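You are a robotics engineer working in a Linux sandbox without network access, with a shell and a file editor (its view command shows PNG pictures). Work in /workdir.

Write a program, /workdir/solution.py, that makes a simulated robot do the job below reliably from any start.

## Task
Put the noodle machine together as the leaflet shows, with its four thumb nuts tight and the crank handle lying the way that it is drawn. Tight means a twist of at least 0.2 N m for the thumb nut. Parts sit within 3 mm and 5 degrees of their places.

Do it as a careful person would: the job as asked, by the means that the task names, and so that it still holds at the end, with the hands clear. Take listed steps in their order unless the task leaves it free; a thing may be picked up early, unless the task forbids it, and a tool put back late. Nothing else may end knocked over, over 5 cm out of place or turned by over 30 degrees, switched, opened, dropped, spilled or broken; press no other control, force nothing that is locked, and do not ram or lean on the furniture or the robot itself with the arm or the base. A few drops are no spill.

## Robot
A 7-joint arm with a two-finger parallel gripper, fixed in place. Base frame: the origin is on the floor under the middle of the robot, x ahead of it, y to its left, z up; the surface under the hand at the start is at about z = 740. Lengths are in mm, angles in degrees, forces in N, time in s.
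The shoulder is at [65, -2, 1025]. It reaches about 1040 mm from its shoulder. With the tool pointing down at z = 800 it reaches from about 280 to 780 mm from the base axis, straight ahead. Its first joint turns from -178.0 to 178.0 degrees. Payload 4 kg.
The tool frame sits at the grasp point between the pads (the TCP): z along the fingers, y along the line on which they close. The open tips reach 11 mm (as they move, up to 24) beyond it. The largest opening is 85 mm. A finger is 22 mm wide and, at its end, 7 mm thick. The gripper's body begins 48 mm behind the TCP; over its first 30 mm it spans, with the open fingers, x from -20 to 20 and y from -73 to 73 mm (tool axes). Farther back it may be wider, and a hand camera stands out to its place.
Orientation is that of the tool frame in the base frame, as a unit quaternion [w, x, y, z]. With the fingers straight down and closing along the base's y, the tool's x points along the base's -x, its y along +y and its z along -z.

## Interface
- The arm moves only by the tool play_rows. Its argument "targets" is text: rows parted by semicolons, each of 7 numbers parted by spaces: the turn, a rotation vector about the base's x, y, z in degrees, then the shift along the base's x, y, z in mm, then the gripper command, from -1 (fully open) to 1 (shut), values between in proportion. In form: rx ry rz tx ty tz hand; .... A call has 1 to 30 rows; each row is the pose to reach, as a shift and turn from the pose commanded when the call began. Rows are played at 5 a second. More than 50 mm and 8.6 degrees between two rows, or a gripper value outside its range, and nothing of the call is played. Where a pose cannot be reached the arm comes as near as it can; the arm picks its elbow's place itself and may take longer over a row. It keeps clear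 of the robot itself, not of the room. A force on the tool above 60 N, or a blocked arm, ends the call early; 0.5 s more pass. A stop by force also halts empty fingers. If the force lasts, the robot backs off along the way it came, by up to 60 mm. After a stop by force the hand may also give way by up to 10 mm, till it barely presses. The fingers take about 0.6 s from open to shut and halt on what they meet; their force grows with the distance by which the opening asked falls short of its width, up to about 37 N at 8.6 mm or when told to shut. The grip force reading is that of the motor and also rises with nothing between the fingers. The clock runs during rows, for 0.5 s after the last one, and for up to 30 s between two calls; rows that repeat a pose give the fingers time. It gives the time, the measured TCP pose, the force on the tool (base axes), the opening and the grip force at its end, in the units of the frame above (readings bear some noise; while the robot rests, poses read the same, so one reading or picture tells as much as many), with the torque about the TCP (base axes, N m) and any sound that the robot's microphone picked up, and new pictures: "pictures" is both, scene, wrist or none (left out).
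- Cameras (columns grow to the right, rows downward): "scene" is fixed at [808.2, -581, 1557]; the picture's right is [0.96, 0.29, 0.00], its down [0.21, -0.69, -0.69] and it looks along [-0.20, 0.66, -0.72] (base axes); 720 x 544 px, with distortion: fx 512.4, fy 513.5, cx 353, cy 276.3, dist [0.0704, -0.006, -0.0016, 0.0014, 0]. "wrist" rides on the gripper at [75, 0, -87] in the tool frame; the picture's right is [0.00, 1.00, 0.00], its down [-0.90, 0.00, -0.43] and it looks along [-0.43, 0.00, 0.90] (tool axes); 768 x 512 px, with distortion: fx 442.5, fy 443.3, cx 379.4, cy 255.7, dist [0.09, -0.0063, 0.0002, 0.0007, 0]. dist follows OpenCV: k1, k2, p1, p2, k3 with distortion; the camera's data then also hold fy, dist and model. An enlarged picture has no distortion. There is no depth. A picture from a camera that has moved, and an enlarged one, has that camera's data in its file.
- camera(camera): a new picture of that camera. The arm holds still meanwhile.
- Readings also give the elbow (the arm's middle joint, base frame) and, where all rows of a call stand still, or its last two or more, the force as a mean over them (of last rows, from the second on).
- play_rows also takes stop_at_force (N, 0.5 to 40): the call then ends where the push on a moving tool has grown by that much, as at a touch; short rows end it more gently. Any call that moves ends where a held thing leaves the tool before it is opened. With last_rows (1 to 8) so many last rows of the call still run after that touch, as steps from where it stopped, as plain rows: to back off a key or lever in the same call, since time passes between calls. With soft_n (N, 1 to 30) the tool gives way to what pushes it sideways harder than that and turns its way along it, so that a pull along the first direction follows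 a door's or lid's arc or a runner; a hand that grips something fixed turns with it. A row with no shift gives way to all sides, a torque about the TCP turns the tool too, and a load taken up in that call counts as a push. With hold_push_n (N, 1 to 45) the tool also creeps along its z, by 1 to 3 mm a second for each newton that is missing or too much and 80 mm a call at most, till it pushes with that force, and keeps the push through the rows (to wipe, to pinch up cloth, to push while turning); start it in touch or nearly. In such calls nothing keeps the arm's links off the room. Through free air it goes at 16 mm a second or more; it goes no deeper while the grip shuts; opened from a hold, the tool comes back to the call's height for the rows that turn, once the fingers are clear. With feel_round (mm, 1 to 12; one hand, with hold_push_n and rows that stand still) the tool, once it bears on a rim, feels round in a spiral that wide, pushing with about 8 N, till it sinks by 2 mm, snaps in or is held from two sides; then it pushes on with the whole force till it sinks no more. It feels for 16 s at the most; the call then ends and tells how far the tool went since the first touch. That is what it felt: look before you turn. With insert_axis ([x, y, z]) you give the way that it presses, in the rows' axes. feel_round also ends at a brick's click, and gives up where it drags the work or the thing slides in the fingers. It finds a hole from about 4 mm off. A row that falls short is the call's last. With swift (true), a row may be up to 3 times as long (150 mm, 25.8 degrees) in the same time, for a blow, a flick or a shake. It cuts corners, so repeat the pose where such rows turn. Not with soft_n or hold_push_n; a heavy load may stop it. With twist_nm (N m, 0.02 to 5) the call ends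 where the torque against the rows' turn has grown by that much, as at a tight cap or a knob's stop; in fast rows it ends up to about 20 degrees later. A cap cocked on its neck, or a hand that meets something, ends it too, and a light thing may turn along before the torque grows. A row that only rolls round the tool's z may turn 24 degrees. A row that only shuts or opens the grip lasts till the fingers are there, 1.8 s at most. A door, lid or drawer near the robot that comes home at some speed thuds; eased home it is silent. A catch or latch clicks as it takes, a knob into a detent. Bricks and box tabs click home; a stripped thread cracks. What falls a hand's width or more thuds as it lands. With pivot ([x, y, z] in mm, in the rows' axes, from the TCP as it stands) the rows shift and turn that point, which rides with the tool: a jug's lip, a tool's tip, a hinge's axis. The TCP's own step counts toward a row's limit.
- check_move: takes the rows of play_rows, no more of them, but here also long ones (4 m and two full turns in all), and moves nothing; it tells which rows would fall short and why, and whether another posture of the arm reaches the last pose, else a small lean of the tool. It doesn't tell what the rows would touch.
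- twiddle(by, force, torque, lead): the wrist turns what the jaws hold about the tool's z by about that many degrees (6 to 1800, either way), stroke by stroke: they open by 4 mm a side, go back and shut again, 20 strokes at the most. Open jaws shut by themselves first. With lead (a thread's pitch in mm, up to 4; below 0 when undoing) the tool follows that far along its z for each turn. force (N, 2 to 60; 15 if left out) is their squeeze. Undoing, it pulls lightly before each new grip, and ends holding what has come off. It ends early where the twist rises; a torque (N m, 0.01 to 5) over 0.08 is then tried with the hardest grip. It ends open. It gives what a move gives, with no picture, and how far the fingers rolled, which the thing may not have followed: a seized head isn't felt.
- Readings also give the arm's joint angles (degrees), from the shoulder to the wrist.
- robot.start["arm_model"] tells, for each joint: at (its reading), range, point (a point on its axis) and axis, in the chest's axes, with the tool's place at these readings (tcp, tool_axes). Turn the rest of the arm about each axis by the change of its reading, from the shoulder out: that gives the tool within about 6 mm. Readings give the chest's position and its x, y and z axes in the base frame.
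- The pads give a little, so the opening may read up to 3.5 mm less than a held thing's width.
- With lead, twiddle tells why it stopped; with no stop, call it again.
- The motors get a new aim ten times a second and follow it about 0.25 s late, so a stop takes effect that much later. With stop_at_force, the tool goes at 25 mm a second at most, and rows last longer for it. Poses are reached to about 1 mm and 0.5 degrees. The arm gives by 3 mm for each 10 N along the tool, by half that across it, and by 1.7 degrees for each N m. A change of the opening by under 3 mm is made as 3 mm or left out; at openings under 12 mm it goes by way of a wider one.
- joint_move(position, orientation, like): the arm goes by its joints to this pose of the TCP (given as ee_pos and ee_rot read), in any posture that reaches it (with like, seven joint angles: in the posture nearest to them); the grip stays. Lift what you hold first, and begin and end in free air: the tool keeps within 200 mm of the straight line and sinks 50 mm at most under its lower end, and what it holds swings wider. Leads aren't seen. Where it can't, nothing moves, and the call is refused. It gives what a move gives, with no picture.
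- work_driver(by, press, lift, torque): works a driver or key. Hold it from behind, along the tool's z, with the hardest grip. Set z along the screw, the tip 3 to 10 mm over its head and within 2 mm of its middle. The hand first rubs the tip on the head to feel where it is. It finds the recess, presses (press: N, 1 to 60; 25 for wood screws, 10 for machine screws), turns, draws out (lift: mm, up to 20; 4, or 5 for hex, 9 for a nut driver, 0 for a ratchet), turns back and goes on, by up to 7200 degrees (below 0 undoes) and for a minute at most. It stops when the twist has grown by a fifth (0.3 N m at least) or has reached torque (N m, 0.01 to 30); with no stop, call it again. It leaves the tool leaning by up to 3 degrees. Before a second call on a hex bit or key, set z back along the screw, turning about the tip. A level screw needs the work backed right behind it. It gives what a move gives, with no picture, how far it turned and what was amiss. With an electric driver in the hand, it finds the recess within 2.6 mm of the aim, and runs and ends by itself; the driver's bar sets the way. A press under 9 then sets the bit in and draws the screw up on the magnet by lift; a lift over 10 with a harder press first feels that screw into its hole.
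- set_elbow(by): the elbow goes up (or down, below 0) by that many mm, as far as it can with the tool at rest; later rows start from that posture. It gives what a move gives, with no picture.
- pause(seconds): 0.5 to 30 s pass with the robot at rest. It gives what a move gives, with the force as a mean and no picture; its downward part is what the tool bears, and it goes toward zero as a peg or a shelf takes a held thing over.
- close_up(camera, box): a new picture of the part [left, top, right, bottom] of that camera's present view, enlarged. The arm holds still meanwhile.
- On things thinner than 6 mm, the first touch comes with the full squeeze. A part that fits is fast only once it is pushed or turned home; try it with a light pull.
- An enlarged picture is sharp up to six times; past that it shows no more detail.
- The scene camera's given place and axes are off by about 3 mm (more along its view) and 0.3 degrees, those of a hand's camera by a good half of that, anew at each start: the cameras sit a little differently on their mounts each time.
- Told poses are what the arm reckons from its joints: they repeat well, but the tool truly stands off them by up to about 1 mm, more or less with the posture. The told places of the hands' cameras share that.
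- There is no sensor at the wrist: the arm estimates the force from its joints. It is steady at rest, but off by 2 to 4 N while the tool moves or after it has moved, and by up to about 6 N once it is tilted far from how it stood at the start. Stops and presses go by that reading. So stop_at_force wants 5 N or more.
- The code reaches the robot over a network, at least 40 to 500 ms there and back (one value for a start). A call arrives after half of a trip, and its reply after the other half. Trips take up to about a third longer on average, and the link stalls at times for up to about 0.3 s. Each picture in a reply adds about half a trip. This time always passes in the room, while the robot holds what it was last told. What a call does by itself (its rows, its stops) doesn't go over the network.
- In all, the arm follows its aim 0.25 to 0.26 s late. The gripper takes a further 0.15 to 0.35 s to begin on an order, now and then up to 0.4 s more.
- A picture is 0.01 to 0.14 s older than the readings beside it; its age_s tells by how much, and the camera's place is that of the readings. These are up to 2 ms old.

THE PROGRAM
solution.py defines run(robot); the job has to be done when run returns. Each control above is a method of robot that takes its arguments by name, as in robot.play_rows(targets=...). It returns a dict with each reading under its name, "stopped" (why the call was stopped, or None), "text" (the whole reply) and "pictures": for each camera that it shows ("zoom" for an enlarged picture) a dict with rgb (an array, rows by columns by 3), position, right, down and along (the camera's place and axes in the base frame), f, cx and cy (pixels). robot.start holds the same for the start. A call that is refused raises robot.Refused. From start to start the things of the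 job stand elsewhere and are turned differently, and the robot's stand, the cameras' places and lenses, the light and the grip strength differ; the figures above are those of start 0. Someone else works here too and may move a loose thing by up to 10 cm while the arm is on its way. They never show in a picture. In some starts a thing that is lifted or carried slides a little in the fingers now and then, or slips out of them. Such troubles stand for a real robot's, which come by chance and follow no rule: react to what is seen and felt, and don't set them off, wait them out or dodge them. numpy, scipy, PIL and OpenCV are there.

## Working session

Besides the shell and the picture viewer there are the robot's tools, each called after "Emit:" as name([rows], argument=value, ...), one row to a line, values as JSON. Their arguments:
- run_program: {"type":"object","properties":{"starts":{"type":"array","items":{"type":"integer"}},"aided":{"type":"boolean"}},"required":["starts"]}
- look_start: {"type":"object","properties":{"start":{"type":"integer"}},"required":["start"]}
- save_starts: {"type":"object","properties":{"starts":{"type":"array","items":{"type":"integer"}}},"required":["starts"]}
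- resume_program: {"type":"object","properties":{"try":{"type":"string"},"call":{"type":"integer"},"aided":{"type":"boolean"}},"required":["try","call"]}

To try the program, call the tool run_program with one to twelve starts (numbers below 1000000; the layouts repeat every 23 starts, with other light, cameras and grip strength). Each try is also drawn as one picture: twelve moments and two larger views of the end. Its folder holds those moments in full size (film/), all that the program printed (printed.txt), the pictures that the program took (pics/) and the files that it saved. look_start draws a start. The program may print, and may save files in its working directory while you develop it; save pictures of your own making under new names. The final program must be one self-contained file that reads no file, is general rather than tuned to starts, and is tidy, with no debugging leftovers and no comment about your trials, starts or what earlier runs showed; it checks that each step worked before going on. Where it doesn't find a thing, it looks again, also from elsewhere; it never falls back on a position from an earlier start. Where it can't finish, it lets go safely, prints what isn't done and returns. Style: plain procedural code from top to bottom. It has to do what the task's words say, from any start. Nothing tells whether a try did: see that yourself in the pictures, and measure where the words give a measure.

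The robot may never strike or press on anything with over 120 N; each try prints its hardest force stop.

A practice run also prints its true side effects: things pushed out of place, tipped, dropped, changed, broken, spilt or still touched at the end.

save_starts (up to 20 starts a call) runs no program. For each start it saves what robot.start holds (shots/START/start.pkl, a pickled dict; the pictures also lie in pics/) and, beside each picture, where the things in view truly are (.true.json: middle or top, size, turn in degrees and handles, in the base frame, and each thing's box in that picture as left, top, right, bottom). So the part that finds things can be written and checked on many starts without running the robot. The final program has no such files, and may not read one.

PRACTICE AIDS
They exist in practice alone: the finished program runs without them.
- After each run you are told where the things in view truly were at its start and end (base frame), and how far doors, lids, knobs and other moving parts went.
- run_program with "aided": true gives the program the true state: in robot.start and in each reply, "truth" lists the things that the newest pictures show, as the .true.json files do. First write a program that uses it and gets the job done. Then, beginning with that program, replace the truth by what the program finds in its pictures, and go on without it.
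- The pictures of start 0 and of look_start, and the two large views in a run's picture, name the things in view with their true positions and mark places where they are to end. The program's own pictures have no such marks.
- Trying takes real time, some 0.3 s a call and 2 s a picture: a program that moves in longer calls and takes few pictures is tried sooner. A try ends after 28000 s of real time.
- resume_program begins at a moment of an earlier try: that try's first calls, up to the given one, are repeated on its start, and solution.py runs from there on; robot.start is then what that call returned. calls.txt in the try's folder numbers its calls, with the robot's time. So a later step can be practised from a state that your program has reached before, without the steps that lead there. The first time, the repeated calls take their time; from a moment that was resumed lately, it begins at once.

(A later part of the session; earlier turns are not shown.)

```bash
cd /workdir && ls runs/016_start1 && grep -v "^  look" runs/016_start1/log.txt | cut -c1-330 | sed -n 1,120p
```

```text
calls.txt
film
film.png
log.txt
pics
printed.txt
solution.py
state00.pkl
state01.pkl
state02.pkl
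truth.jsonl
  travel rise 0 None [0.1 0.2] [ 60.  -2.  -4. 109.  -1.  52.   1.]
  travel rise 0 None [0.6 0.2] [ 40.   0.  12. 106.   0.  52.   0.]
  travel rise 0 None [1.  0.1] [22.  8. 34. 98. -8. 53.  8.]
  travel rise 0 None [1.1 0.2] [ 13.  34.  29.  67. -24.  52.  15.]
  travel rise 0 None [1.2 0.3] [ 39.  32.  22.  66. -16.  56.  10.]
  travel rise 0 None [1.5 0.2] [ 64.  30.  14.  71. -11.  48.   7.]
  find frame [(587, 319, -53, 0.46), (571, 340, -52, 0.17), (603, 298, -53, 0.16), (550, 368, -52, 0.14), (592, 279, 128, 0.14)]
leaflet [839. 275. 740.] -47 [0.9  0.14 0.25 0.23 0.19 0.23 0.88 0.25 0.21 0.26 0.21 0.22]
  travel rise 0 None [1.5 0.2] [34. 44.  1. 39. -0. 97. 96.]
  travel rise 0 None [0.9 0.2] [ 33.  53.  14.  21. -12. 107.   3.]
  travel rise 0 None [0.9 0.4] [ 37.  44.  32.  41. -22.  98. -86.]
calibration 7 [-0.81 -0.47  0.55  0.04  0.15  0.07  0.59  0.87 -0.75  0.01  0.    0.04] 1.59
  find cradle [(350, 425, -43, 0.49), (358, 433, 137, 0.41), (367, 443, 137, 0.34), (341, 415, -43, 0.31), (387, 465, -43, 0.25)]
  roller smooth roller [(np.float64(0.2), 0.4), (np.float64(0.1), 0.29)]
  roller smooth roller [(np.float64(0.1), 0.38), (np.float64(0.1), 0.28)]
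  roller ribbed roller [(np.float64(-0.0), 0.25), (np.float64(-0.0), 0.25)]
  roller ribbed roller [(np.float64(-0.0), 0.26), (np.float64(-0.0), 0.26)]
  find catcher [(822, -10, -53, 0.57), (876, 89, 56, 0.16), (887, 133, 147, 0.14), (871, 121, -34, 0.12), (538, 755, 46, 0.07)]
  find finger guard [(601, 617, 32, 0.65), (615, 626, 32, 0.38), (637, 640, 32, 0.34), (666, 760, 135, 0.23), (602, 763, 135, 0.18)]
  find feed chute [(897, 114, 146, 0.51), (918, 100, 146, 0.33), (875, 129, 146, 0.28), (699, -115, 135, 0.15)]
  find crank handle [(687, 138, 15, 0.44)]
  find clamp bar [(765, -149, 134, 0.65), (613, -8, 38, 0.61), (751, -163, 134, 0.43), (834, 152, 147, 0.3), (738, 84, 105, 0.22), (755, 89, 105, 0.22)]
  find bearing block [(817, 228, 165, 0.56), (619, 70, 175, 0.54), (752, -95, 61, 0.51), (504, 116, 27, 0.51), (736, -87, 68, 0.19), (770, -109, 41, 0.17), (928, -208, 43, 0.17), (1020, -310, 107, 0.15), (1029, -318, 52, 0.15), (1010, -315, 171, 0.13)]
  find thumb nut [(685, -85, 0, 0.57), (375, 231, 0, 0.55), (445, 204, 0, 0.51), (452, 137, 0, 0.5), (937, -219, 0, 0.35), (1022, -313, 0, 0.24), (1055, -133, 0, 0.23), (1009, -326, 0, 0.23), (196, 606, 0, 0.13)]
STEP catcher (0, -79.5, 14) staging False cost 0.3 lean 16 drop 0 opening 24 width 4.8 [822. -10. 740.] t=46
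  travel rise 0 None [0.9 0.3] [ 16.  62.  33.  47. -17.  66. -49.]
  rival [-0.1 -0.  -0.   0.   0.   0.1] 0.73
  sight catcher [-0.1 -0.  -0.   0.   0.   0.1] 0.73
  down False [ 0.5 -0.1  0.5  0.  -0.3 -0.3]
  closed 4.9 27.6 [-0.9 -0.4 -0.1  0.1 -0.2 -0.2] [-0.1, 0.0, -0.1]
  lifted 4.9 [-0.7, 1.3, 0.4] None
  travel rise 25 None [1.  0.2] [ 64.  35.  40.  89.  -7.  61. -79.]
  load [(array([ 1.1, -0.1,  0.3, -0.2,  0.1,  0.1]), 0.67), (array([ 1.1, -0.1,  0.3, -0.2,  0.1,  0.1]), 0.67)]
    along 0.2 aside 1.3 -> [ 1.1 -0.1  0.4 -0.2  0.1  0.1]
  frame [ 0.16 -0.22  0.13 -0.    0.   -0.07] 0.54
  load [(array([ 1. , -0.1,  0.6, -0.1,  0. , -0. ]), 0.63), (array([ 1. , -0.1,  0.6, -0.1,  0. , -0. ]), 0.63)]
    along -0.2 aside 1.2 -> [ 1.  -0.1  0.5 -0.1  0.  -0. ]
  frame [ 0.29  0.33  0.44 -0.    0.   -0.14] 0.57
  placed False [ 0.5  0.4 -1. ] [-0.9, -0.2, 3.2]
  frame [-0.51 -0.45  0.   -0.   -0.    0.15] 0.51
  check [-0.   0.6 -0.9  0.1 -0.  -0.4] 0.61 height -0.2 0.51 508
STEP ribbed roller (0, -83, 48) staging False cost 0.0 lean 0 drop 0 opening 44 width 24.4 [378. 455. 762.] t=113
  travel rise 25 None [1.  0.4] [ 44.  46. -20.  79.  17.  58.  70.]
  cradle [ 0.1  0.2  0.1  0.  -0.   0.1] 0.58
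  roller ribbed roller [(np.float64(0.0), 0.39), (np.float64(0.0), 0.39)]
  sight ribbed roller [ 0.  -0.2  0.1 -0.   0.   0.1] 0.39
  down False [ 0.4  0.7 -0.2  0.1 -0.3  0.1]
  closed 24.3 29.8 [-0.3 -0.1  0.2 -0.2  0.2  0.1] [-1.2, 0.3, 0.6]
  lifted 24.3 [-1.4, 1.4, -4.3] None
  travel rise 25 None [1.1 0.2] [ 44.  38.  25.  81. -17.  65. -69.]
  load [(array([-0.8,  0.3,  0.2, -0. , -0.3, -0.2]), 0.5), (array([-0.8,  0.3,  0.2, -0. , -0.3, -0.2]), 0.5)]
    along -0.7 aside 0.5 -> [-0.6  0.3 -0.1 -0.  -0.3 -0.2]
  frame [ 0.22  0.05 -0.6  -0.   -0.    0.08] 0.51
  load [(array([-0.7,  1. ,  0.4, -0.1, -0.3,  0. ]), 0.52), (array([-0.7,  1. ,  0.4, -0.1, -0.3,  0. ]), 0.52)]
    along -0.7 aside 1.0 -> [-0.4  1.   0.1 -0.1 -0.3  0. ]
  frame [ 0.15 -0.14  0.12  0.    0.   -0.01] 0.49
  placed False [ 0.1 -0.1 -0. ] [-4.2, -0.4, -0.3]
  frame [-0.02  0.11  0.26 -0.   -0.   -0.02] 0.51
  check [-0.1  0.4 -0.2 -0.   0.1 -0. ] 0.34 height -0.1 0.32 1106
STEP ribbed roller (0, -57, 48) staging False cost 5.6 lean 0 drop 15 opening 44 width 24.4 [416. 496. 762.] t=166
  travel rise 80 None [1.2 0.4] [ 46.  52. -19.  64.  17.  66.  73.]
  cradle [ 0.1 -0.1  0.1  0.  -0.  -0. ] 0.59
  roller ribbed roller [(np.float64(-0.1), 0.41), (np.float64(-0.1), 0.41)]
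  sight ribbed roller [-0.2  0.1  0.1 -0.   0.  -0. ] 0.41
  down False [-0.1 -0.2  0.   0.2 -0.1  0. ]
  closed 24.3 29.4 [ 0.1  0.2  0.8  0.1 -0.2  0. ] [0.0, 0.8, -0.7]
  lifted 24.3 [-1.0, 1.4, -4.2] None
  travel rise 25 stopped in row 4: the held thing left the tool; the commanded pose is now the measured one [242.5 174.3] [ 46.  48. -20.  56.  15.  78.  71.]
  SLIPPED 0.0 24.3 [420. 493. 932.]  -120.0]
chest position: [-0.1, -0.2, 1024.7]
chest axes: [[1.0, 0.0, 0.0], [0.0, 1.0, 0.0], [0.0, 0.0, 1.0]]
stopped in row 4: the held thing left the tool; the commanded pose is now the measured one
TROUBLE the ribbed roller slipped out of the fingers t=213
  travel rise 0 None [1.  0.2] [ 53.  55.  -6.  21.   5. 104.  -1.]
  review frame [-0.6  0.8 -0.   0.   0.   0. ] 0.49
  review cradle [ 0.  -0.4  0.  -0.  -0.  -0. ] 0.6
  travel rise 0 None [0.8 0.5] [ 53.  48. -18.  37.  14.  96.  70.]
  review frame [ 0.1 -0.3 -0.2 -0.  -0.  -0. ] 0.48
  review cradle [-0.1 -0.1 -0.1 -0.  -0.   0. ] 0.61
  review finger guard [ 0.5 -0.1  0.1 -0.  -0.  -0.1] 0.62
  travel rise 0 None [0.6 0.5] [ 52.  47.   9.  38.  -6.  96. -72.]
  review frame [ 0.1 -0.  -0.1 -0.  -0.  -0. ] 0.49
  review cradle [-0.  -0.1  0.  -0.   0.   0. ] 0.61
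  review finger guard [-0.1  0.   0.1  0.  -0.   0. ] 0.62
  travel rise 0 None [1.1 0.3] [ 54.  -2. -10. 109.  -0.  52.   1.]
  travel rise 0 None [0.3 0.2] [ 34.   0.   7. 106.  -0.  52.   1.]
  travel rise 0 None [0.9 0.3] [13.  9. 23. 97. -6. 53.  5.]
  travel rise 0 None [1.5 0.3] [  9.  33.  21.  67. -17.  50.  10.]
  travel rise 0 None [1.9 0.4] [ 36.  32.  16.  66. -12.  55.   7.]
  travel rise 0 None [1.1 0.4] [59. 29.  6. 71. -5. 48.  4.]
  travel rise 0 None [1.4 0.3] [80. 27.  0. 70.  0. 60.  0.]
  travel rise 0 None [0.7 0.4] [ 56.  -4.  10. 107.   0.  67.  -0.]
  travel rise 0 None [0.2 0.1] [ 37.  -2.  26. 105.   1.  67.  -1.]
  travel rise 0 None [0.5 0.3] [  7.  16.  45.  92. -17.  56.  15.]
  travel rise 0 None [0.9 0.6] [ -2.  35.  36.  66. -28.  54.  17.]
  travel rise 0 None [0.8 0.5] [ 27.  36.  28.  67. -26.  43.  16.]
TROUBLE the ribbed roller is not to be found t=278
  travel rise 0 None [0.8 0.3] [ 57.  55.  20.  21. -17. 105.   4.]
  review frame [-0.1  0.1  0.1  0.   0.   0. ] 0.48
  review cradle [ 0.  -0.2  0.  -0.  -0.   0. ] 0.59
  travel rise 0 None [0.6 0.2] [62. 47. 10. 37. -8. 96. 78.]
  review frame [-0.  -0.1 -0.  -0.   0.  -0. ] 0.49
  review cradle [-0.1  0.2  0.   0.  -0.   0. ] 0.61
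  review finger guard [-0.   0.1  0.1 -0.  -0.  -0. ] 0.6
  travel rise 0 None [0.5 0.3] [ 60.  49.  38.  38. -28.  99. -64.]
  review frame [ 0.1 -0.  -0.1 -0.  -0.   0. ] 0.5
  review cradle [ 0.1 -0.1 -0.1  0.   0.   0. ] 0.6
  review finger guard [-0.1 -0.4 -0.   0.  -0.   0. ] 0.6
  travel rise 0 None [0.4 0.4] [ 88.  -3.  22. 109.   2.  52.  -2.]
  travel rise 0 None [0.6 0.6] [ 66.  -0.  39. 107.  -0.  52.   1.]
  travel rise 0 None [1.1 0.2] [ 43.  12.  61.  98. -17.  54.  16.]
  travel rise 0 None [0.7 0.2] [ 22.  37.  48.  68. -39.  56.  24.]
  travel rise 0 None [1.  0.3] [ 50.  36.  44.  66. -33.  60.  20.]
  travel rise 0 None [0.9 0.2] [ 76.  32.  37.  72. -28.  51.  18.]
  travel rise 0 None [0.6 0.3] [ 97.  28.  30.  71. -19.  62.  13.]
  travel rise 0 None [1.5 0.3] [ 92.  -7.  41. 108.   6.  67.  -7.]
  travel rise 0 None [0.6 0.1] [ 76.  -6.  62. 106.   7.  67.  -6.]
  travel rise 0 None [0.7 0.3] [ 21.  23.  70.  92. -31.  60.  26.]
  travel rise 0 None [0.4 0.2] [  8.  40.  58.  68. -48.  60.  28.]
  travel rise 0 None [0.9 0.2] [15. 35.  5. 66. -5. 42.  3.]
```

View /workdir/runs/016_start1/film.png

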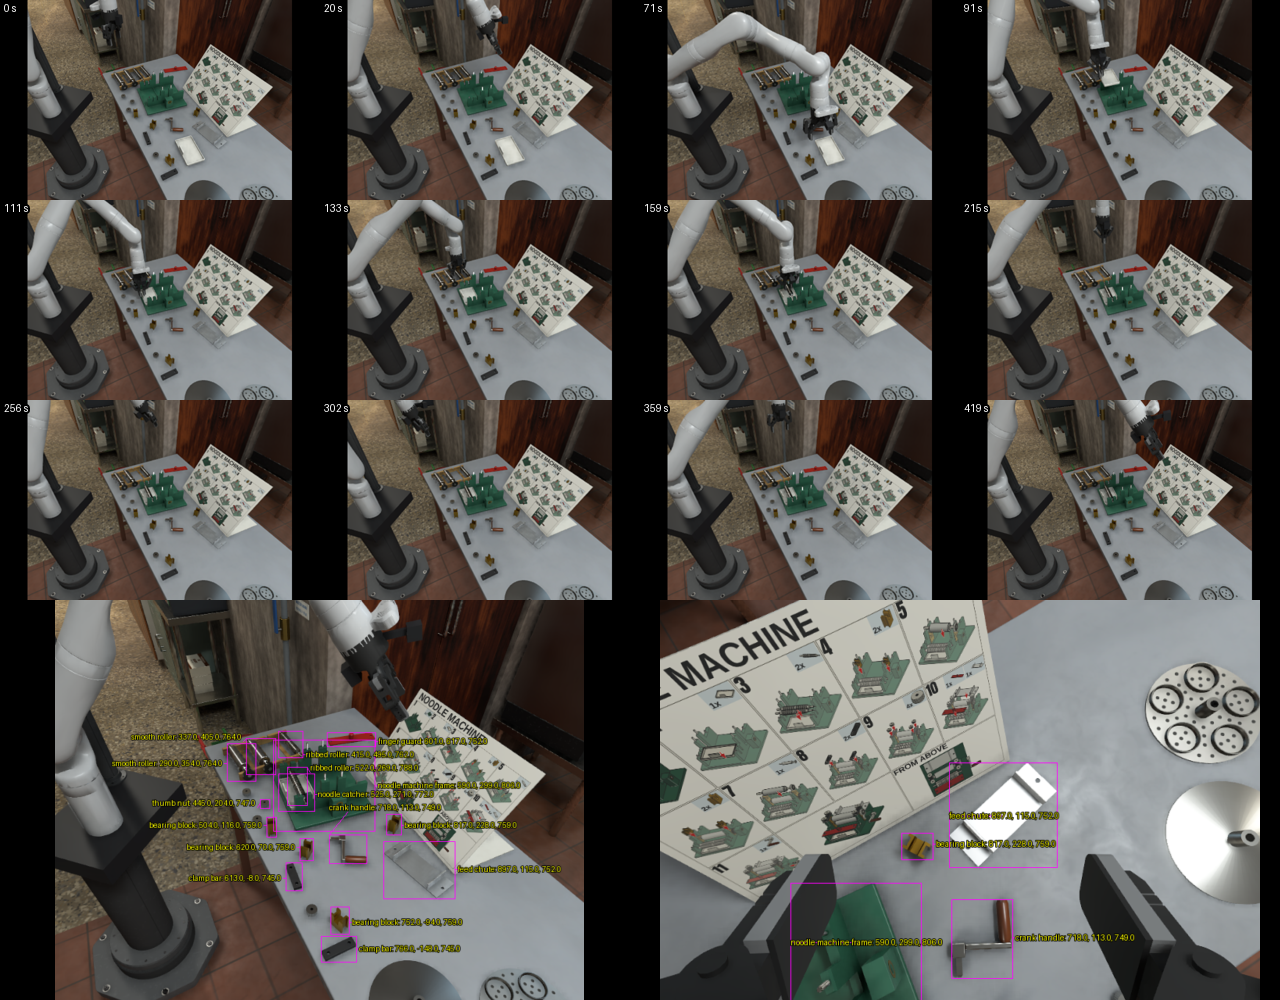

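```bash
cd /workdir && for s in 2 4; do echo == $s; grep -v "^  look" runs/016_start$s/log.txt | sed -n '/STEP ribbed roller (0, -57/,$p' | cut -c1-260 | head -24; done; echo; tail -12 runs/016_start2/calls.txt | cut -c1-400
```

```text
== 2
STEP ribbed roller (0, -57, 48) staging False cost 4.5 lean 8 drop 10 opening 44 width 24.4 [345. 557. 762.] t=137
  travel rise 80 None [1.1 0.2] [ 54.  51. -10.  64.  -0.  63.  76.]
  cradle [-0.2  0.4  0.1  0.  -0.   0. ] 0.61
  roller ribbed roller [(np.float64(-0.2), 0.35), (np.float64(-0.2), 0.35)]
  sight ribbed roller [ 0.1 -0.4  0.1 -0.   0.   0. ] 0.35
  down False [ 0.1  0.3 -0.3 -0.   0.3 -0.3]
  closed 24.5 38.5 [ 0.4  0.3  0.5 -0.3 -0.2  0. ] [1.0, -0.6, -0.3]
  lifted 24.5 [1.5, -0.9, -4.6] None
  travel rise 50 None [50.8  8.7] [ 48.  62.  11.  27.   2. 118. -70.]
TROUBLE the arm was stopped on its way t=188
  travel rise 0 None [1.1 0.5] [ 46.  57. -28.  64.  18.  62.  64.]
  load [(array([-0.3,  0.4, -0.7, -0.1,  0.2,  0. ]), 0.5), (array([-0.2,  0.4, -0.7, -0.1,  0.2,  0. ]), 0.5)]
    along 0.5 aside 0.8 -> [-0.4  0.4 -0.5 -0.1  0.2  0. ]
  set down False [-0.1  0.1  0.2]
  travel rise 0 None [0.3 0.3] [ 56.  39. -14.  54.   9.  78.  -5.]
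  review cradle [ 0.3 -0.4  0.  -0.  -0.  -0.1] 0.65
  review finger guard [ 0.1  0.2 -0.   0.  -0.   0.2] 0.59
STEP ribbed roller (0, -57, 48) staging False cost 4.5 lean 8 drop 10 opening 44 width 24.4 [345. 557. 762.] t=209
  travel rise 0 None [1.2 0.4] [ 46.  54. -28.  64.  17.  64.  66.]
  rival [-12.7  10.  -21.9  -0.   -0.    0.5] 0.15
  sight ribbed roller [ 0.1  0.4 -0.1 -0.  -0.  -0.1] 0.35
  down False [0.1 0.2 0.1 0.  0.5 0.2]
  closed 24.5 39.0 [-0.6  0.1  0.1  0.   0.2  0.1] [1.4, 1.4, 0.9]
  lifted 24.5 [0.1, 0.3, -3.8] None
== 4
STEP ribbed roller (0, -57, 48) staging False cost 4.5 lean 8 drop 10 opening 44 width 24.4 [357. 565. 762.] t=133
  travel rise 80 None [1.5 0.3] [56. 52. -4. 63. -4. 62. 66.]
  cradle [-0.   0.1  0.2 -0.  -0.  -0. ] 0.56
  roller ribbed roller [(np.float64(0.4), 0.33), (np.float64(0.4), 0.33)]
  sight ribbed roller [ 0.4  0.1  0.2 -0.  -0.  -0. ] 0.33
  down False [ 0.2 -0.2 -0.4  0.2  0.1  0.2]
  closed 24.4 43.0 [ 0.2  0.6 -0.   0.3 -0.2  0.2] [-0.3, 1.8, 2.8]
  lifted 24.4 [1.2, 0.1, -2.7] None
  travel rise 50 None [55.3 13.2] [ 45.  62.   6.  26.   5. 118. -70.]
TROUBLE the arm was stopped on its way t=178
  travel rise 0 None [0.8 0.3] [ 48.  56. -24.  64.  15.  60.  54.]
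  load [(array([-0.2,  0.7,  1.4,  0.1, -0.2, -0.8]), 0.49), (array([-0.2,  0.7,  1.4,  0.1, -0.2, -0.8]), 0.49)]
    along -1.3 aside 0.9 -> [ 0.2  0.7  0.8  0.1 -0.2 -0.8]
  set down True [-0.1  0.   0.9]
  travel rise 0 None [0.4 0.3] [ 57.  41. -12.  50.   8.  80.  -4.]
  review cradle [ 0.3 -1.  -0.  -0.  -0.  -0. ] 0.56
STEP ribbed roller (0, -57, 48) staging False cost 4.5 lean 8 drop 10 opening 44 width 24.4 [357. 565. 763.] t=196
  travel rise 0 None [1.3 0.1] [ 47.  54. -25.  63.  14.  63.  55.]
  rival [ 17.3  -6.5 -22.7   0.   -0.  178.1] 0.14
  sight ribbed roller [ 0.3  0.2 -0.1 -0.   0.  -0.4] 0.34
  down False [ 0.4  0.3  0.8 -0.1  0.   0. ]
  closed 24.4 43.0 [ 0.8 -0.3  0.2 -0.1 -0.2  0. ] [-1.0, 1.6, 1.0]
  lifted 24.4 [1.0, -0.3, -3.6] None
  travel rise 50 None [52.1 11.5] [ 46.  62.  11.  26.   2. 118. -70.]

135 366.7 s camera
136 368.9 s play_rows
137 370.4 s play_rows
138 373.4 s play_rows
139 374.3 s play_rows
140 375.5 s play_rows
141 376.4 s play_rows
142 378.1 s play_rows
143 379.7 s play_rows
144 385.1 s play_rows
145 386.7 s play_rows
146 387.8 s play_rows
```

```bash
cd /workdir && grep -v "^  look" runs/016_start3/log.txt | sed -n '/^STEP/,$p' | grep -v "travel rise [0-9]* None" | sed 's/array(//g; s/np.float64//g; s/  */ /g' | grep -v "^ along\|^ rival\|^ frame\|^ load" | cut -c1-200
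```

```text
STEP catcher (0, -79.5, 14) staging False cost 0.0 lean 0 drop 0 opening 24 width 4.8 [613. 145. 740.] t=44
 sight catcher [ 0.2 -0.6 -0.2 -0. 0. 0. ] 0.62
 down False [-0.2 -0.4 -0.6 -0.4 0.2 0.3]
 closed 4.8 25.7 [ 0.3 -0.1 0. 0.1 -0. 0.3] [-0.3, 0.1, 0.0]
 lifted 4.8 [-0.6, 2.0, -3.3] None
 placed False [-0.1 0.1 -0.6] [0.9, 0.6, 2.1]
 check [ 0.3 0.1 -0.9 -0.1 0.3 -0.2] 0.56 height -0.8 0.51 600
STEP ribbed roller (0, -83, 48) staging False cost 0.0 lean 0 drop 0 opening 44 width 24.4 [160. 565. 762.] t=107
 cradle [ 0.5 -0.3 -0.1 0. 0. 0. ] 0.53
 roller ribbed roller [((-0.4), 0.33), ((-0.4), 0.33)]
 sight ribbed roller [-0.9 0.2 -0.1 -0. -0. 0. ] 0.33
 down False [ 0.3 -0.1 -0.1 -0. 0.5 -0.1]
 closed 24.4 27.4 [ 0.2 -0.1 -0.6 -0. 0.5 -0.1] [0.3, 0.8, 0.0]
 lifted 24.4 [-0.4, 0.4, -5.1] None
 placed False [0.7 0.3 0.2] [-0.4, -0.5, 1.2]
 check [-0.1 0.2 -0.4 -0.1 0.1 0. ] 0.26 height -0.1 0.26 1107
STEP ribbed roller (0, -57, 48) staging False cost 4.3 lean 0 drop 10 opening 44 width 24.4 [202. 603. 762.] t=157
 cradle [-0.2 0. -0.1 0. 0. -0. ] 0.56
 roller ribbed roller [((-0.4), 0.38), ((-0.4), 0.38)]
 sight ribbed roller [-0.3 -0. -0.1 -0. -0. -0. ] 0.38
 down False [-0. 0.1 -0.3 0.5 0.2 -0.4]
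 closed 24.4 27.9 [ 0.3 0.1 -0.2 -0. -0.1 -0.4] [0.3, -0.1, -0.8]
 lifted 24.4 [0.9, 0.7, -6.5] None
 placed False [-0.7 0.1 0.1] [0.7, 0.3, -2.3]
 check [-0.2 -0.4 0.2 -0. -0.2 -0.1] 0.28 height 0.7 0.27 889
STEP bearing block (-75, 0, 32) staging False cost 1.2 lean 0 drop 0 opening 41 width 21.6 [567. 289. 740.] t=232
 sight bearing block [ 0.3 -1.1 -0. 0. 0. 0.2] 0.46
 down False [-0.3 0.1 0.2 0.2 0.1 -0.5]
 closed 21.6 27.4 [ 0.8 -0.2 0.6 -0.2 -0.1 0.1] [0.6, 0.8, -0.2]
 lifted 21.6 [-0.6, 0.3, -2.9] None
 placed False [ 0. -0.3 -0.2] [1.4, 0.4, 1.8]
 check [ 0.6 0.2 0.2 0.1 0. -0.1] 0.47 height 0.4 0.29 218
STEP bearing block (75, 0, 32) staging False cost 6.2 lean 0 drop 15 opening 41 width 21.6 [580. 353. 740.] t=283
 sight bearing block [-0.1 -0.8 -0. 0. 0. 0. ] 0.48
 down False [-0.1 -0.3 -0.8 0.4 0.2 0.3]
 closed 21.6 27.9 [-0.5 -0.2 0.5 -0.2 0.4 0.2] [1.4, 0.5, -0.8]
 lifted 21.6 [0.8, 1.1, -3.3] None
 placed False [ 0.2 -0.1 -0.6] [0.5, 0.7, -1.3]
 check [-0.5 -0.7 1. 0.1 -0.1 -0.9] 0.48 height -0.7 0.33 238
STEP smooth roller (0, 0, 58) staging False cost 0.0 lean 0 drop 0 opening 57 width 37.7 [ 63. 473. 764.] t=336
 cradle [ 0.1 -0.3 0.1 -0. -0. 0. ] 0.49
 roller smooth roller [((0.3), 0.29), ((0.3), 0.27)]
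 sight smooth roller [ 0.5 -0.3 0.1 -0. -0. 0. ] 0.29
 down False [ 0.2 -0.5 -0. -0.2 0.1 0. ]
 closed 37.6 27.8 [-0.4 0.4 -0. 0.3 -0.1 0. ] [0.2, 1.1, -1.6]
 lifted 37.6 [0.6, -1.2, -6.8] None
 placed False [0.5 0.4 0.3] [0.1, -0.5, 0.1]
 check [ 0.2 0.5 -0.1 0.2 0. 0.2] 0.34 height 0.2 0.29 264
STEP bearing block (-75, 0, 71) staging False cost 0.0 lean 0 drop 0 opening 41 width 21.6 [547. 65. 740.] t=378
 sight bearing block [-0.5 -0.7 -0. 0. -0. -0.8] 0.47
 down False [-0.2 -0.1 0.4 0.2 -0. -0.1]
 closed 21.6 27.3 [-0.3 0.1 -0.1 -0. -0. -0.1] [0.5, -0.2, -1.5]
 lifted 21.6 [0.3, 0.5, -4.0] None
 placed False [-0.1 0.1 -0.1] [1.3, -0.4, 2.6]
 check [ 0.1 0.2 0.5 0.1 0. -0. ] 0.47 height 0.7 0.47 390
STEP bearing block (75, 0, 71) staging False cost 0.1 lean 0 drop 0 opening 41 width 21.6 [280. 256. 740.] t=423
 sight bearing block [-0.5 -0.5 0. -0. -0. -0. ] 0.58
 down False [-0.4 -0.6 0.3 0.2 -0.4 0. ]
 closed 21.6 27.6 [-0.3 0.1 0.1 0.2 0.3 -0.1] [1.0, 0.0, -0.7]
 lifted 21.6 [0.4, 2.0, -2.8] None
 placed False [-0.1 0.4 0.9] [2.4, 3.0, 3.3]
 check [ 0.1 -0.4 0.4 -0.3 0.2 -0.3] 0.58 height 0.9 0.54 388
STEP smooth roller (0, 0, 97) staging False cost 0.0 lean 0 drop 0 opening 57 width 37.7 [114. 521. 764.] t=465
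 cradle [-0.1 -0.2 0.1 0. -0. 0. ] 0.5
 roller smooth roller [((0.2), 0.33), ((0.2), 0.32)]
 sight smooth roller [ 0.1 -0.2 0. 0. -0. 0. ] 0.33
 down False [ 0. -0. -0.5 0.4 0.2 0. ]
 closed 37.6 28.1 [ 0. 0.1 0. 0. -0.3 0. ] [-0.4, 0.9, -0.7]
 lifted 37.6 [1.0, 0.3, -7.9] None
 placed False [-0. 0.8 1.4] [-1.1, -2.5, 2.5]
 check [ 0.6 0.3 -0.1 0. -0.2 0.5] 0.37 height 0.4 0.25 298
STEP clamp bar (-75, 0, 111) staging False cost 0.4 lean 8 drop 0 opening 85 width 71.8 [529. -16. 740.] t=505
 sight clamp bar [-0.3 -0.3 -0. 0. -0. 0. ] 0.7
 down False [-0.1 0.2 -0.8 -0.2 0. 0.2]
 closed 71.9 28.0 [ 0.6 0.3 -0. 0.2 0. -0.1] [1.3, 0.4, -1.2]
 lifted 71.9 [0.3, 0.7, -3.0] None
 placed False [0.6 0.4 0.7] [0.5, 1.3, 1.8]
 check [-0.5 -0.9 -0.2 -0.5 -1.3 0.2] 0.68 height 1.7 0.5 256
STEP clamp bar (75, 0, 111) staging False cost 0.6 lean 0 drop 0 opening 85 width 71.8 [410. 128. 740.] t=550
 sight clamp bar [ 0.4 -0.7 -0. 0. 0. 0.1] 0.69
 down False [ 0.2 0.1 -0.2 0.1 -0.1 -0.2]
 closed 71.9 28.4 [-0.7 0.3 0.9 -0.3 0.3 0.1] [1.3, 0.7, -0.6]
 lifted 71.9 [0.0, 1.1, -3.6] None
 placed False [-0.3 -0.1 -0.8] [0.6, -0.5, -0.8]
 check [-0.3 0.5 -0.5 -0.2 1.1 0.1] 0.6 height -0.2 0.52 256
STEP thumb nut (-75, -24.5, 121) staging False cost 0.0 lean 0 drop 0 opening 45 width 25.3 [328. 583. 740.] t=591
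 sight thumb nut [ 0. -0.5 0. -0. -0. -0.3] 0.49
 down False [ 0.1 -0.3 0.5 0.2 0.1 0.2]
 closed 24.9 27.8 [ 0.5 -0.6 0.7 0.3 0. 0.1] [0.0, 0.1, -1.2]
 lifted 24.9 [0.6, -0.8, -2.3] None
 placed True [ 0.6 -0.4 5.3] [0.6, 0.7, 0.4]
 twiddle [319.3 467. 892.8] 900.0 None
 twiddle [319.2 466.6 892.1] 1800.0 None
 twiddle [319.1 466.5 891.3] 2408.0 None
 twiddle [319.1 466.3 891.1] 2983.0 None
 twiddle [318.9 466.3 890.3] 3526.0 None
 twiddle [318.9 466.1 890.2] 3950.0 the twist at the wrist rose to the torque asked for
 tight True
 check [-0.5 0.2 1.4 0. -0.5 0. ] 0.63 height -0.1 0.59 133
STEP thumb nut (-75, 24.5, 121) staging False cost 0.0 lean 0 drop 0 opening 45 width 25.3 [259. 324. 740.] t=1027
 sight thumb nut [ 0.3 -0.5 -0. 0. -0. 0.6] 0.45
 down False [-0.1 -0. -0.2 0.2 -0.1 0. ]
 closed 25.5 27.8 [ 0.2 -0.4 -0.1 -0.1 -0.1 0. ] [0.0, 0.0, -1.5]
 lifted 25.5 [1.1, 0.4, -2.2] None
 placed True [-0.2 0.1 5.5] [0.4, -0.2, 0.9]
 twiddle [353.3 500.7 893.9] 800.0 None
 twiddle [353.6 501.1 893.1] 1700.0 None
 twiddle [353.9 502.6 892.4] 2420.0 None
 twiddle [352.2 501.2 892.1] 2838.0 the twist at the wrist rose to the torque asked for
 tight True
 check [ 0.2 -0.1 0.5 -0.1 -0. -0. ] 0.41 height 0.2 0.4 132
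STEP thumb nut (75, -24.5, 121) staging False cost 0.1 lean 0 drop 0 opening 45 width 25.3 [359. 197. 740.] t=1318
 sight thumb nut [ 0.4 -0.7 -0. -0. -0. -0. ] 0.54
 down False [ 0.1 -0.3 -0.7 0.1 0.2 -0.2]
 closed 24.9 28.1 [ 0.5 -0.1 -0.4 0.4 -0.1 -0.2] [1.1, 1.3, -0.7]
 lifted 24.9 [0.4, 0.1, -2.1] None
 travel rise 25 stopped in row 5: the held thing left the tool; the commanded pose is now the measured one [156. 12.9] [ 48. 16. 16. 108. -5. 56. -87.]
 SLIPPED 0.0 24.9 [371. 217. 944.] st position: [-0.0, -0.1, 1024.7]
chest axes: [[1.0, 0.0, 0.0], [0.0, 1.0, 0.0], [0.0, 0.0, 1.0]]
heard: thud
stopped in row 5: the held thing left the tool; the commanded pose is now the measured one
TROUBLE the thumb nut slipped out of the fingers t=1339
 review crank handle [ 0.3 0.2 -0. 0. -0. -0.4] 0.39
 find thumb nut [(464, 138, 0, 0.61), (229, 201, 0, 0.15)]
STEP thumb nut (75, -24.5, 121) staging False cost 0.0 lean 0 drop 0 opening 45 width 25.3 [464. 138. 740.] t=1345
 sight thumb nut [-0. -4.2 -0. -0. 0. 0.3] 0.41
 down False [ 0.2 -0.4 -0.2 -0.2 -0.2 0.2]
 closed 25.5 27.8 [-0.5 0.3 0.4 -0.1 -0.1 -0.3] [1.2, 0.8, -0.8]
 lifted 25.5 [0.6, 0.8, -2.7] None
 placed True [ 0.4 -0.5 10.1] [0.5, 1.0, -0.9]
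 twiddle [425.9 360.4 902.7] 110.0 the grip shut on nothing
 tight False
 check [ 0.1 -0.3 1.6 -0.1 -0.2 -0. ] 0.33 height 2.4 0.32 132
STEP thumb nut (75, 24.5, 121) staging True cost 0.7 lean 16 drop 0 opening 45 width 25.3 [497. 619. 740.] t=1404
 sight thumb nut [ 0. -0.2 -0. -0. 0. -0.2] 0.5
 down False [-0.1 -0.4 -0.4 0.1 0.2 -0. ]
 closed 25.3 27.5 [-0.2 0.1 -0.3 0.1 -0.3 0. ] [0.4, 0.9, -2.2]
 lifted 25.3 [0.6, 1.5, -2.5] None
 set down False [-0.2 0.7 0. ]
STEP thumb nut (75, 24.5, 121) staging False cost 0.0 lean 0 drop 0 opening 45 width 25.3 [336. 608. 740.] t=1437
 sight thumb nut [-0.2 0.7 0. -0. -0. -0.2] 0.58
 down False [ 0.5 -0.1 0.6 -0.1 0. -0.1]
 closed 25.3 28.0 [ 0.3 0.3 0.1 0.6 -0. 0.4] [0.7, -0.3, -0.9]
 lifted 25.3 [0.2, 0.7, -2.2] None
 placed True [-0. 0.7 7.9] [0.4, 0.6, 0.6]
 twiddle [460.2 395.2 895.6] 910.0 None
 twiddle [459.9 394.9 894.8] 1810.0 None
 twiddle [459.3 395. 894.9] 2408.0 it turns too hard, or the strokes slip, at about 0.37 N m
 tight False
 check [ 0.2 -0.4 0.2 -0.4 0.1 0. ] 0.43 height -0.1 0.39 133
STEP finger guard (0, -100, 74) staging False cost 0.8 lean 24 drop 0 opening 37 width 17.6 [316. 763. 740.] t=1685
 sight finger guard [-0.5 0.2 0.1 0. 0. 0. ] 0.59
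 down False [ 0.5 -0.1 0.1 -0.1 -0.1 0.2]
 closed 17.6 27.3 [-0.2 0.5 0.5 -0.3 0.1 0.1] [0.9, 1.0, 1.0]
 lifted 17.6 [1.5, 0.5, -1.7] None
 placed False [0.2 0.6 1.4] [-0.7, -0.2, 4.1]
 check [ 0.3 -0.4 0.8 -0.3 -0.1 0.1] 0.6 height 0.6 0.55 265
STEP feed chute (0, 72, 70) staging False cost 2.2 lean 8 drop 0 opening 23 width 3.0 [703. 226. 740.] t=1734
 sight feed chute [ 0.6 0.6 -0.1 -0. 0. -0.1] 0.46
 down False [-0.1 0.1 0.1 -0.3 -0.3 -0.3]
 closed 4.0 24.7 [-0.1 0.1 0.8 -0.1 0.1 0.2] [1.4, 0.1, -0.9]
 lifted 4.0 [1.0, -0.1, -3.3] None
 placed False [-1.1 -0.4 0.6] [-1.8, 2.8, 3.5]
 check [-1.6 0.9 -3.8 0.6 -0.1 0.2] 0.51 height -2.0 0.4 528
STEP crank handle (128, 0, 49) staging True cost 0.7 lean 0 drop 0 opening 27 width 7.0 [458. 195. 740.] t=1787
 sight crank handle [-0.4 -0.4 -0. 0. -0. 0.2] 0.45
 down False [ 0.6 0.5 -0. 0.2 0.3 0.1]
 closed 7.9 27.6 [ 0.3 0.5 0.8 -0.2 0.3 0.2] [0.9, 0.6, 0.2]
 lifted 7.9 [0.8, 0.3, -2.8] None
 travel rise 0 stopped in row 7: the held thing left the tool; the commanded pose is now the measured one [23.7 62.4] [ 31. 38. 7. 101. -6. 41. 47.]
 SLIPPED 0.0 7.9 [480. 207. 807.] 0]
chest position: [0.1, -0.1, 1024.7]
chest axes: [[1.0, 0.0, -0.0001], [0.0, 1.0, 0.0], [0.0001, 0.0, 1.0]]
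stopped in row 7: the held thing left the tool; the commanded pose is now the measured one
TROUBLE the crank handle slipped out of the fingers t=1812
 find crank handle [(475, 166, 166, 0.33), (285, -128, -139, 0.26), (470, 149, 165, 0.22)]
STEP crank handle (128, 0, 49) staging False cost 1.5 lean 16 drop 0 opening 27 width 7.0 [475. 166. 740.] t=1817
 sight crank handle [-2. 0.8 -0.1 0. 0. -0.5] 0.52
 down False [ 0.6 -0.4 -0.9 -0. -0.1 -0.1]
 closed 7.9 27.7 [ 0.4 0.4 -0.8 0.1 -0.1 -0.1] [2.2, 1.4, 0.6]
 lifted 7.9 [0.2, 1.0, -2.5] None
 placed False [ 1. -0.1 -0.8] [4.5, -1.9, -1.2]
 check [ 0.5 -0.2 -6. 1.2 0.2 -0.1] 0.66 height -6.4 0.52 232
```

```bash
cd /workdir && cat > dev/lg.sh <<'E'
#!/bin/bash
# usage: lg.sh RUNDIR [from-regex] [to-regex]   compact log
grep -v "^  look" runs/$1/log.txt | sed -n "/${2:-^STEP}/,/${3:-ZZZZ}/p" | grep -v "travel rise [0-9]* None\|^chest" | sed 's/array(//g; s/np.float64//g; s/  */ /g' | cut -c1-220
E
chmod +x dev/lg.sh; dev/lg.sh 016_start5 "STEP smooth roller (0, 0, 97" | head -14; echo; dev/lg.sh 016_start6 "STEP clamp bar" "STEP thumb nut" | grep -v "^ along\|^ frame\|^ rival"; dev/lg.sh 016_start6 "STEP thumb" "STEP finger" | grep "twiddle\|placed\|check\|tight";  dev/lg.sh 016_start6 "STEP feed" | head -60
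```

```text
STEP clamp bar (-75, 0, 111) staging False cost 0.4 lean 8 drop 0 opening 85 width 71.8 [ 711. -130. 740.] t=431
 sight clamp bar [ 0.1 -0.2 0. 0. -0. 0.2] 0.72
 down False [-0.4 -0.6 0. 0.2 0.1 -0.3]
 closed 0.0 19.2 [ 2.3 -0.4 -6.8 -0.3 0.3 -0.2] [-1.5, 1.9, 7.6]
TROUBLE the fingers missed the clamp bar t=448
 review clamp bar [ 0. -0. 0. -0. -0. -0.] 0.0
 find clamp bar [(747, -87, 34, 0.74), (450, -170, 47, 0.2)]
STEP clamp bar (-75, 0, 111) staging False cost 0.4 lean 8 drop 0 opening 85 width 71.8 [747. -87. 740.] t=454
 sight clamp bar [ 0.3 0. 0. 0. -0. -0.1] 0.72
 down False [-0.9 0.3 0.3 -0.1 0.1 0.5]
 closed 72.0 26.6 [-0.5 0.4 0.1 -0.1 0.1 -0.1] [-0.6, -0.1, -0.1]
 lifted 72.0 [-0.5, -0.4, -1.8] None
 load [([ 0. , 1. , 1.2, -0.3, 1.9, -0.1]), 0.77), ([ 0. , 1. , 1.2, -0.3, 1.9, -0.1]), 0.77)]
 load [([ 0.3, 0.8, 0.7, -0.3, -1.3, -0.2]), 0.77), ([ 0.3, 0.8, 0.7, -0.3, -1.4, -0.2]), 0.77)]
 load [([ 0.1, 1.1, 0.9, -0.4, -1.3, -0.1]), 0.78), ([ 0.1, 1.1, 0.9, -0.4, -1.3, -0.1]), 0.78)]
 placed False [-0.8 -0.3 -0.5] [0.2, -0.2, 1.1]
 check [-0.4 0.1 0.3 0.1 1. 0.1] 0.74 height 1.0 0.69 256
STEP clamp bar (75, 0, 111) staging False cost 0.4 lean 8 drop 0 opening 85 width 71.8 [552. 28. 740.] t=490
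 sight clamp bar [-0.2 -0.2 0. -0. -0. -0.2] 0.73
 down False [-0.1 -0.1 -0.1 0.1 -0.1 0.1]
 closed 72.0 26.1 [-0.2 -0. -0.5 -0.3 0.3 -0.3] [-0.2, 0.0, 0.2]
 lifted 72.0 [-0.6, -0.3, -2.4] None
 load [([-0.6, 1. , 1.4, -0.2, -0.9, -0. ]), 0.67), ([-0.6, 1. , 1.4, -0.1, -0.9, 0. ]), 0.67)]
 load [([-0.8, 0.4, 1. , 0. , -1.2, 0.2]), 0.7), ([-0.9, 0.4, 1. , 0. , -1.2, 0.2]), 0.7)]
 placed False [0.6 0.3 0.1] [-1.6, -1.4, 0.8]
 check [ 0.3 0.4 -0.5 0.2 0.9 -0.3] 0.67 height -1.6 0.58 256
STEP thumb nut (-75, -24.5, 121) staging False cost 0.0 lean 0 drop 0 opening 45 width 25.3 [449. 135. 740.] t=522
 placed True [ 0.3 -0.2 6.1] [-0.8, -0.9, 0.8]
 twiddle [476.8 335.6 894.8] 830.0 None
 twiddle [477. 335.8 895.3] 1730.0 None
 twiddle [477.1 335.4 894.9] 2191.0 the twist at the wrist rose to the torque asked for
 tight True
 check [-0. -0.1 -0.1 0.1 -0. -0. ] 0.46 height -0.2 0.45 133
 placed True [ 0.2 -0.1 6.1] [-1.5, -1.3, -1.2]
 twiddle [513.1 369.7 894.8] 910.0 None
 twiddle [513.5 369.5 894.9] 1810.0 None
 twiddle [512. 369.7 894.8] 2176.0 the twist at the wrist rose to the torque asked for
 tight True
 check [ 0. -0.2 0. 0.1 0.1 -0. ] 0.53 height 0.3 0.52 132
 placed True [-0.7 -0.3 6.2] [-0.7, -0.2, 0.2]
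 twiddle [580.9 226.8 894.6] 810.0 None
 twiddle [581.2 226.8 894.2] 1710.0 None
 twiddle [579.9 227.2 894.8] 2250.0 the twist at the wrist rose to the torque asked for
 tight True
 check [ 0.1 -0. 0.8 0. 0.2 0. ] 0.55 height 0.7 0.54 133
 placed True [-0.2 -0.6 6.4] [-1.6, -1.9, -0.3]
 twiddle [616. 261.4 894.8] 790.0 None
 twiddle [615.8 261. 894.5] 1690.0 None
 twiddle [615.8 261.3 893.1] 2243.0 the twist at the wrist rose to the torque asked for
 tight True
 check [ 0. -0.1 0.4 -0. -0. 0. ] 0.51 height 0.6 0.51 133
STEP feed chute (0, 72, 70) staging True cost 3.8 lean 32 drop 0 opening 23 width 3.0 [924. -3. 740.] t=1450
 rival [-1.7 -0. -0.4 0. -0. -0. ] 0.65
 sight feed chute [ 0.2 -0. -0.5 0. -0. -0. ] 0.59
 down False [ 0.8 0.3 -0.3 0.1 0.2 0.2]
 closed 3.8 23.8 [ 0.5 0.4 0.4 0. -0.6 -0. ] [0.0, 1.7, -2.1]
 lifted 3.8 [-0.1, 0.4, -3.1] None
 load [([ 0.8, 0.1, -2.7, 1.7, 0. , 0.7]), 0.64), ([ 0.9, 0.1, -2.8, 1.7, 0.1, 0.7]), 0.64)]
 along 1.8 aside 0.7 -> [ 0.3 0.3 -1.9 1.7 0. 0.7]
 set down False [0.4 0.3 2. ]
STEP feed chute (0, 72, 70) staging False cost 2.2 lean 8 drop 0 opening 23 width 3.0 [800. 16. 740.] t=1488
 rival [ 3.3 0.1 0. -0. -0. 0.1] 0.48
 sight feed chute [ 0.5 0.1 0.1 -0. -0. 0.1] 0.42
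 down False [-0. -0.9 -0.4 -0.1 -0.2 0.2]
 closed 3.8 23.9 [0.4 0.3 0.3 0.2 0. 0.2] [0.2, -1.4, -0.7]
 lifted 3.8 [0.2, 0.2, -2.0] None
 load [([ 2. , 0.3, -5.2, -1.3, 2.4, -0.8]), 0.59), ([ 5.6, 0. , -7.9, 0. , -18.4, -0.1]), 0.73)]
 along 6.6 aside 1.2 -> [ 4.1 -0.5 -5.4 0. -18.4 -0.1]
 frame [ 0.1 0.12 0.44 -0. -0. -0.1 ] 0.55
 load [([ 6.1, 0.3, -6.2, 0.2, -18.8, -0.2]), 0.78), ([ 6.5, 0.3, -7.5, 0.3, -17.5, -0.2]), 0.78)]
 along 5.6 aside 1.3 -> [ 4.9 -0.1 -4.2 0.2 -18.8 -0.2]
 frame [0.74 0.61 0.32 0. 0. 0.21] 0.63
 load [([ 6. , 0. , -6.3, 0.1, -19. , -0.1]), 0.79), ([ 7.2, -0.1, -8.6, 0.7, -19.1, 0.1]), 0.79)]
 along 5.5 aside 1.4 -> [ 4.9 -0.3 -4.5 0.1 -19. -0.1]
 frame [-0.45 -0.09 0.39 0. 0. 0.04] 0.67
 load [([ 5.5, -0.1, -6. , 0.2, -19.6, -0.2]), 0.72), ([ 6.5, -0.3, -7.9, 0.8, -19.6, 0. ]), 0.72)]
 along 5.0 aside 1.2 -> [ 4.4 -0.5 -4.1 0.2 -19.6 -0.2]
 frame [-0.06 0.21 0.36 0. 0. -0.05] 0.63
 placed True [-1.3 3.7 6.7] [-2.2, 0.6, -0.6]
 load [([ 1.7, 0.1, -6.9, 0.2, -20.5, -0. ]), 0.81), ([ 1.9, 0.1, -7.3, 0.3, -20.5, 0. ]), 0.82)]
 along 3.2 aside 3.2 -> [ 1.6 0. -6.6 0.2 -20.5 -0. ]
 frame [-0.07 -0.28 0.05 0. -0. -0.09] 0.63
 placed True [-0.6 -0.5 7.3] [-1.3, 0.1, -1.7]
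 felt [-0.3 -1.2 7.6] None
 load [([ 2.2, -0.3, -7.5, 0.4, -20.9, 0.3]), 0.83), ([ 2.3, -0.3, -7.6, 0.4, -20.9, 0.3]), 0.83)]
 along 4.9 aside 3.8 -> [ 2. -0.3 -7.1 0.4 -20.9 0.3]
 frame [-0.22 0.12 0.42 0. 0. 0.04] 0.71
 load [([ 1.7, -0.1, -6.4, 0.6, -20.6, 0.3]), 0.81), ([ 1.6, -0.1, -6.3, 0.5, -20.6, 0.3]), 0.81)]
 along 3.8 aside 3.5 -> [ 1.5 -0.1 -6.1 0.6 -20.6 0.3]
 frame [-0.14 0.09 0.14 0. 0. -0.02] 0.72
 placed True [-0.5 0.4 15.5] [-2.1, 0.0, -2.6]
 felt [-0.4 -1.2 6.7] None
 load [([ 2.3, 0.1, -7.9, 0.9, -20.8, -0.3]), 0.8), ([ 2.5, 0. , -8.1, 1. , -20.8, -0.3]), 0.8)]
 along 5.5 aside 4.1 -> [ 2.1 -0. -7.6 0.9 -20.8 -0.3]
 frame [-0.09 -0.14 0.03 0. 0. -0.03] 0.65
 load [([ 2.3, 0.1, -7.4, 1.1, -20.8, -0.1]), 0.81), ([ 2.3, 0.1, -7.4, 1.1, -20.8, -0.1]), 0.82)]
 along 5.1 aside 3.8 -> [ 2.1 0. -7.1 1.1 -20.8 -0.1]
 frame [0.09 0.14 0.12 0. 0. 0.03] 0.69
 placed True [-0.3 -0.1 8.2] [-1.4, 0.5, -1.7]
 felt [-0.5 -1.4 7.9] stopped in row 5: it sank and bears again, or is held from two sides; the commanded pose is now the measured one
TROUBLE the feed chute does not go in t=1597
 load [([ 1.5, 0.3, -6.9, 0.4, -20.9, 0.3]), 0.8), ([ 1.4, 0.3, -6.8, 0.4, -20.9, 0.3]), 0.8)]
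 along 4.1 aside 3.9 -> [ 1.3 0.2 -6.6 0.4 -20.9 0.3]
 set down True [0.9 0. 9.1]
TROUBLE something is in the way on the table t=1607
 load [([ 1.6, 0.4, -6. , 0.2, -20.8, 0.2]), 0.78), ([ 1.6, 0.4, -6. , 0.2, -20.8, 0.2]), 0.78)]
 along 3.4 aside 3.3 -> [ 1.4 0.3 -5.8 0.2 -20.8 0.2]
 set down True [ 1.6 -1. 8.8]
TROUBLE something is in the way on the table t=1615
 load [([ 0.8, 0.3, -6.2, 0. , -20.7, 0.2]), 0.79), ([ 0.8, 0.3, -6.2, 0. , -20.7, 0.2]), 0.79)]
 along 2.1 aside 3.4 -> [ 0.7 0.3 -6. 0. -20.7 0.2]
```

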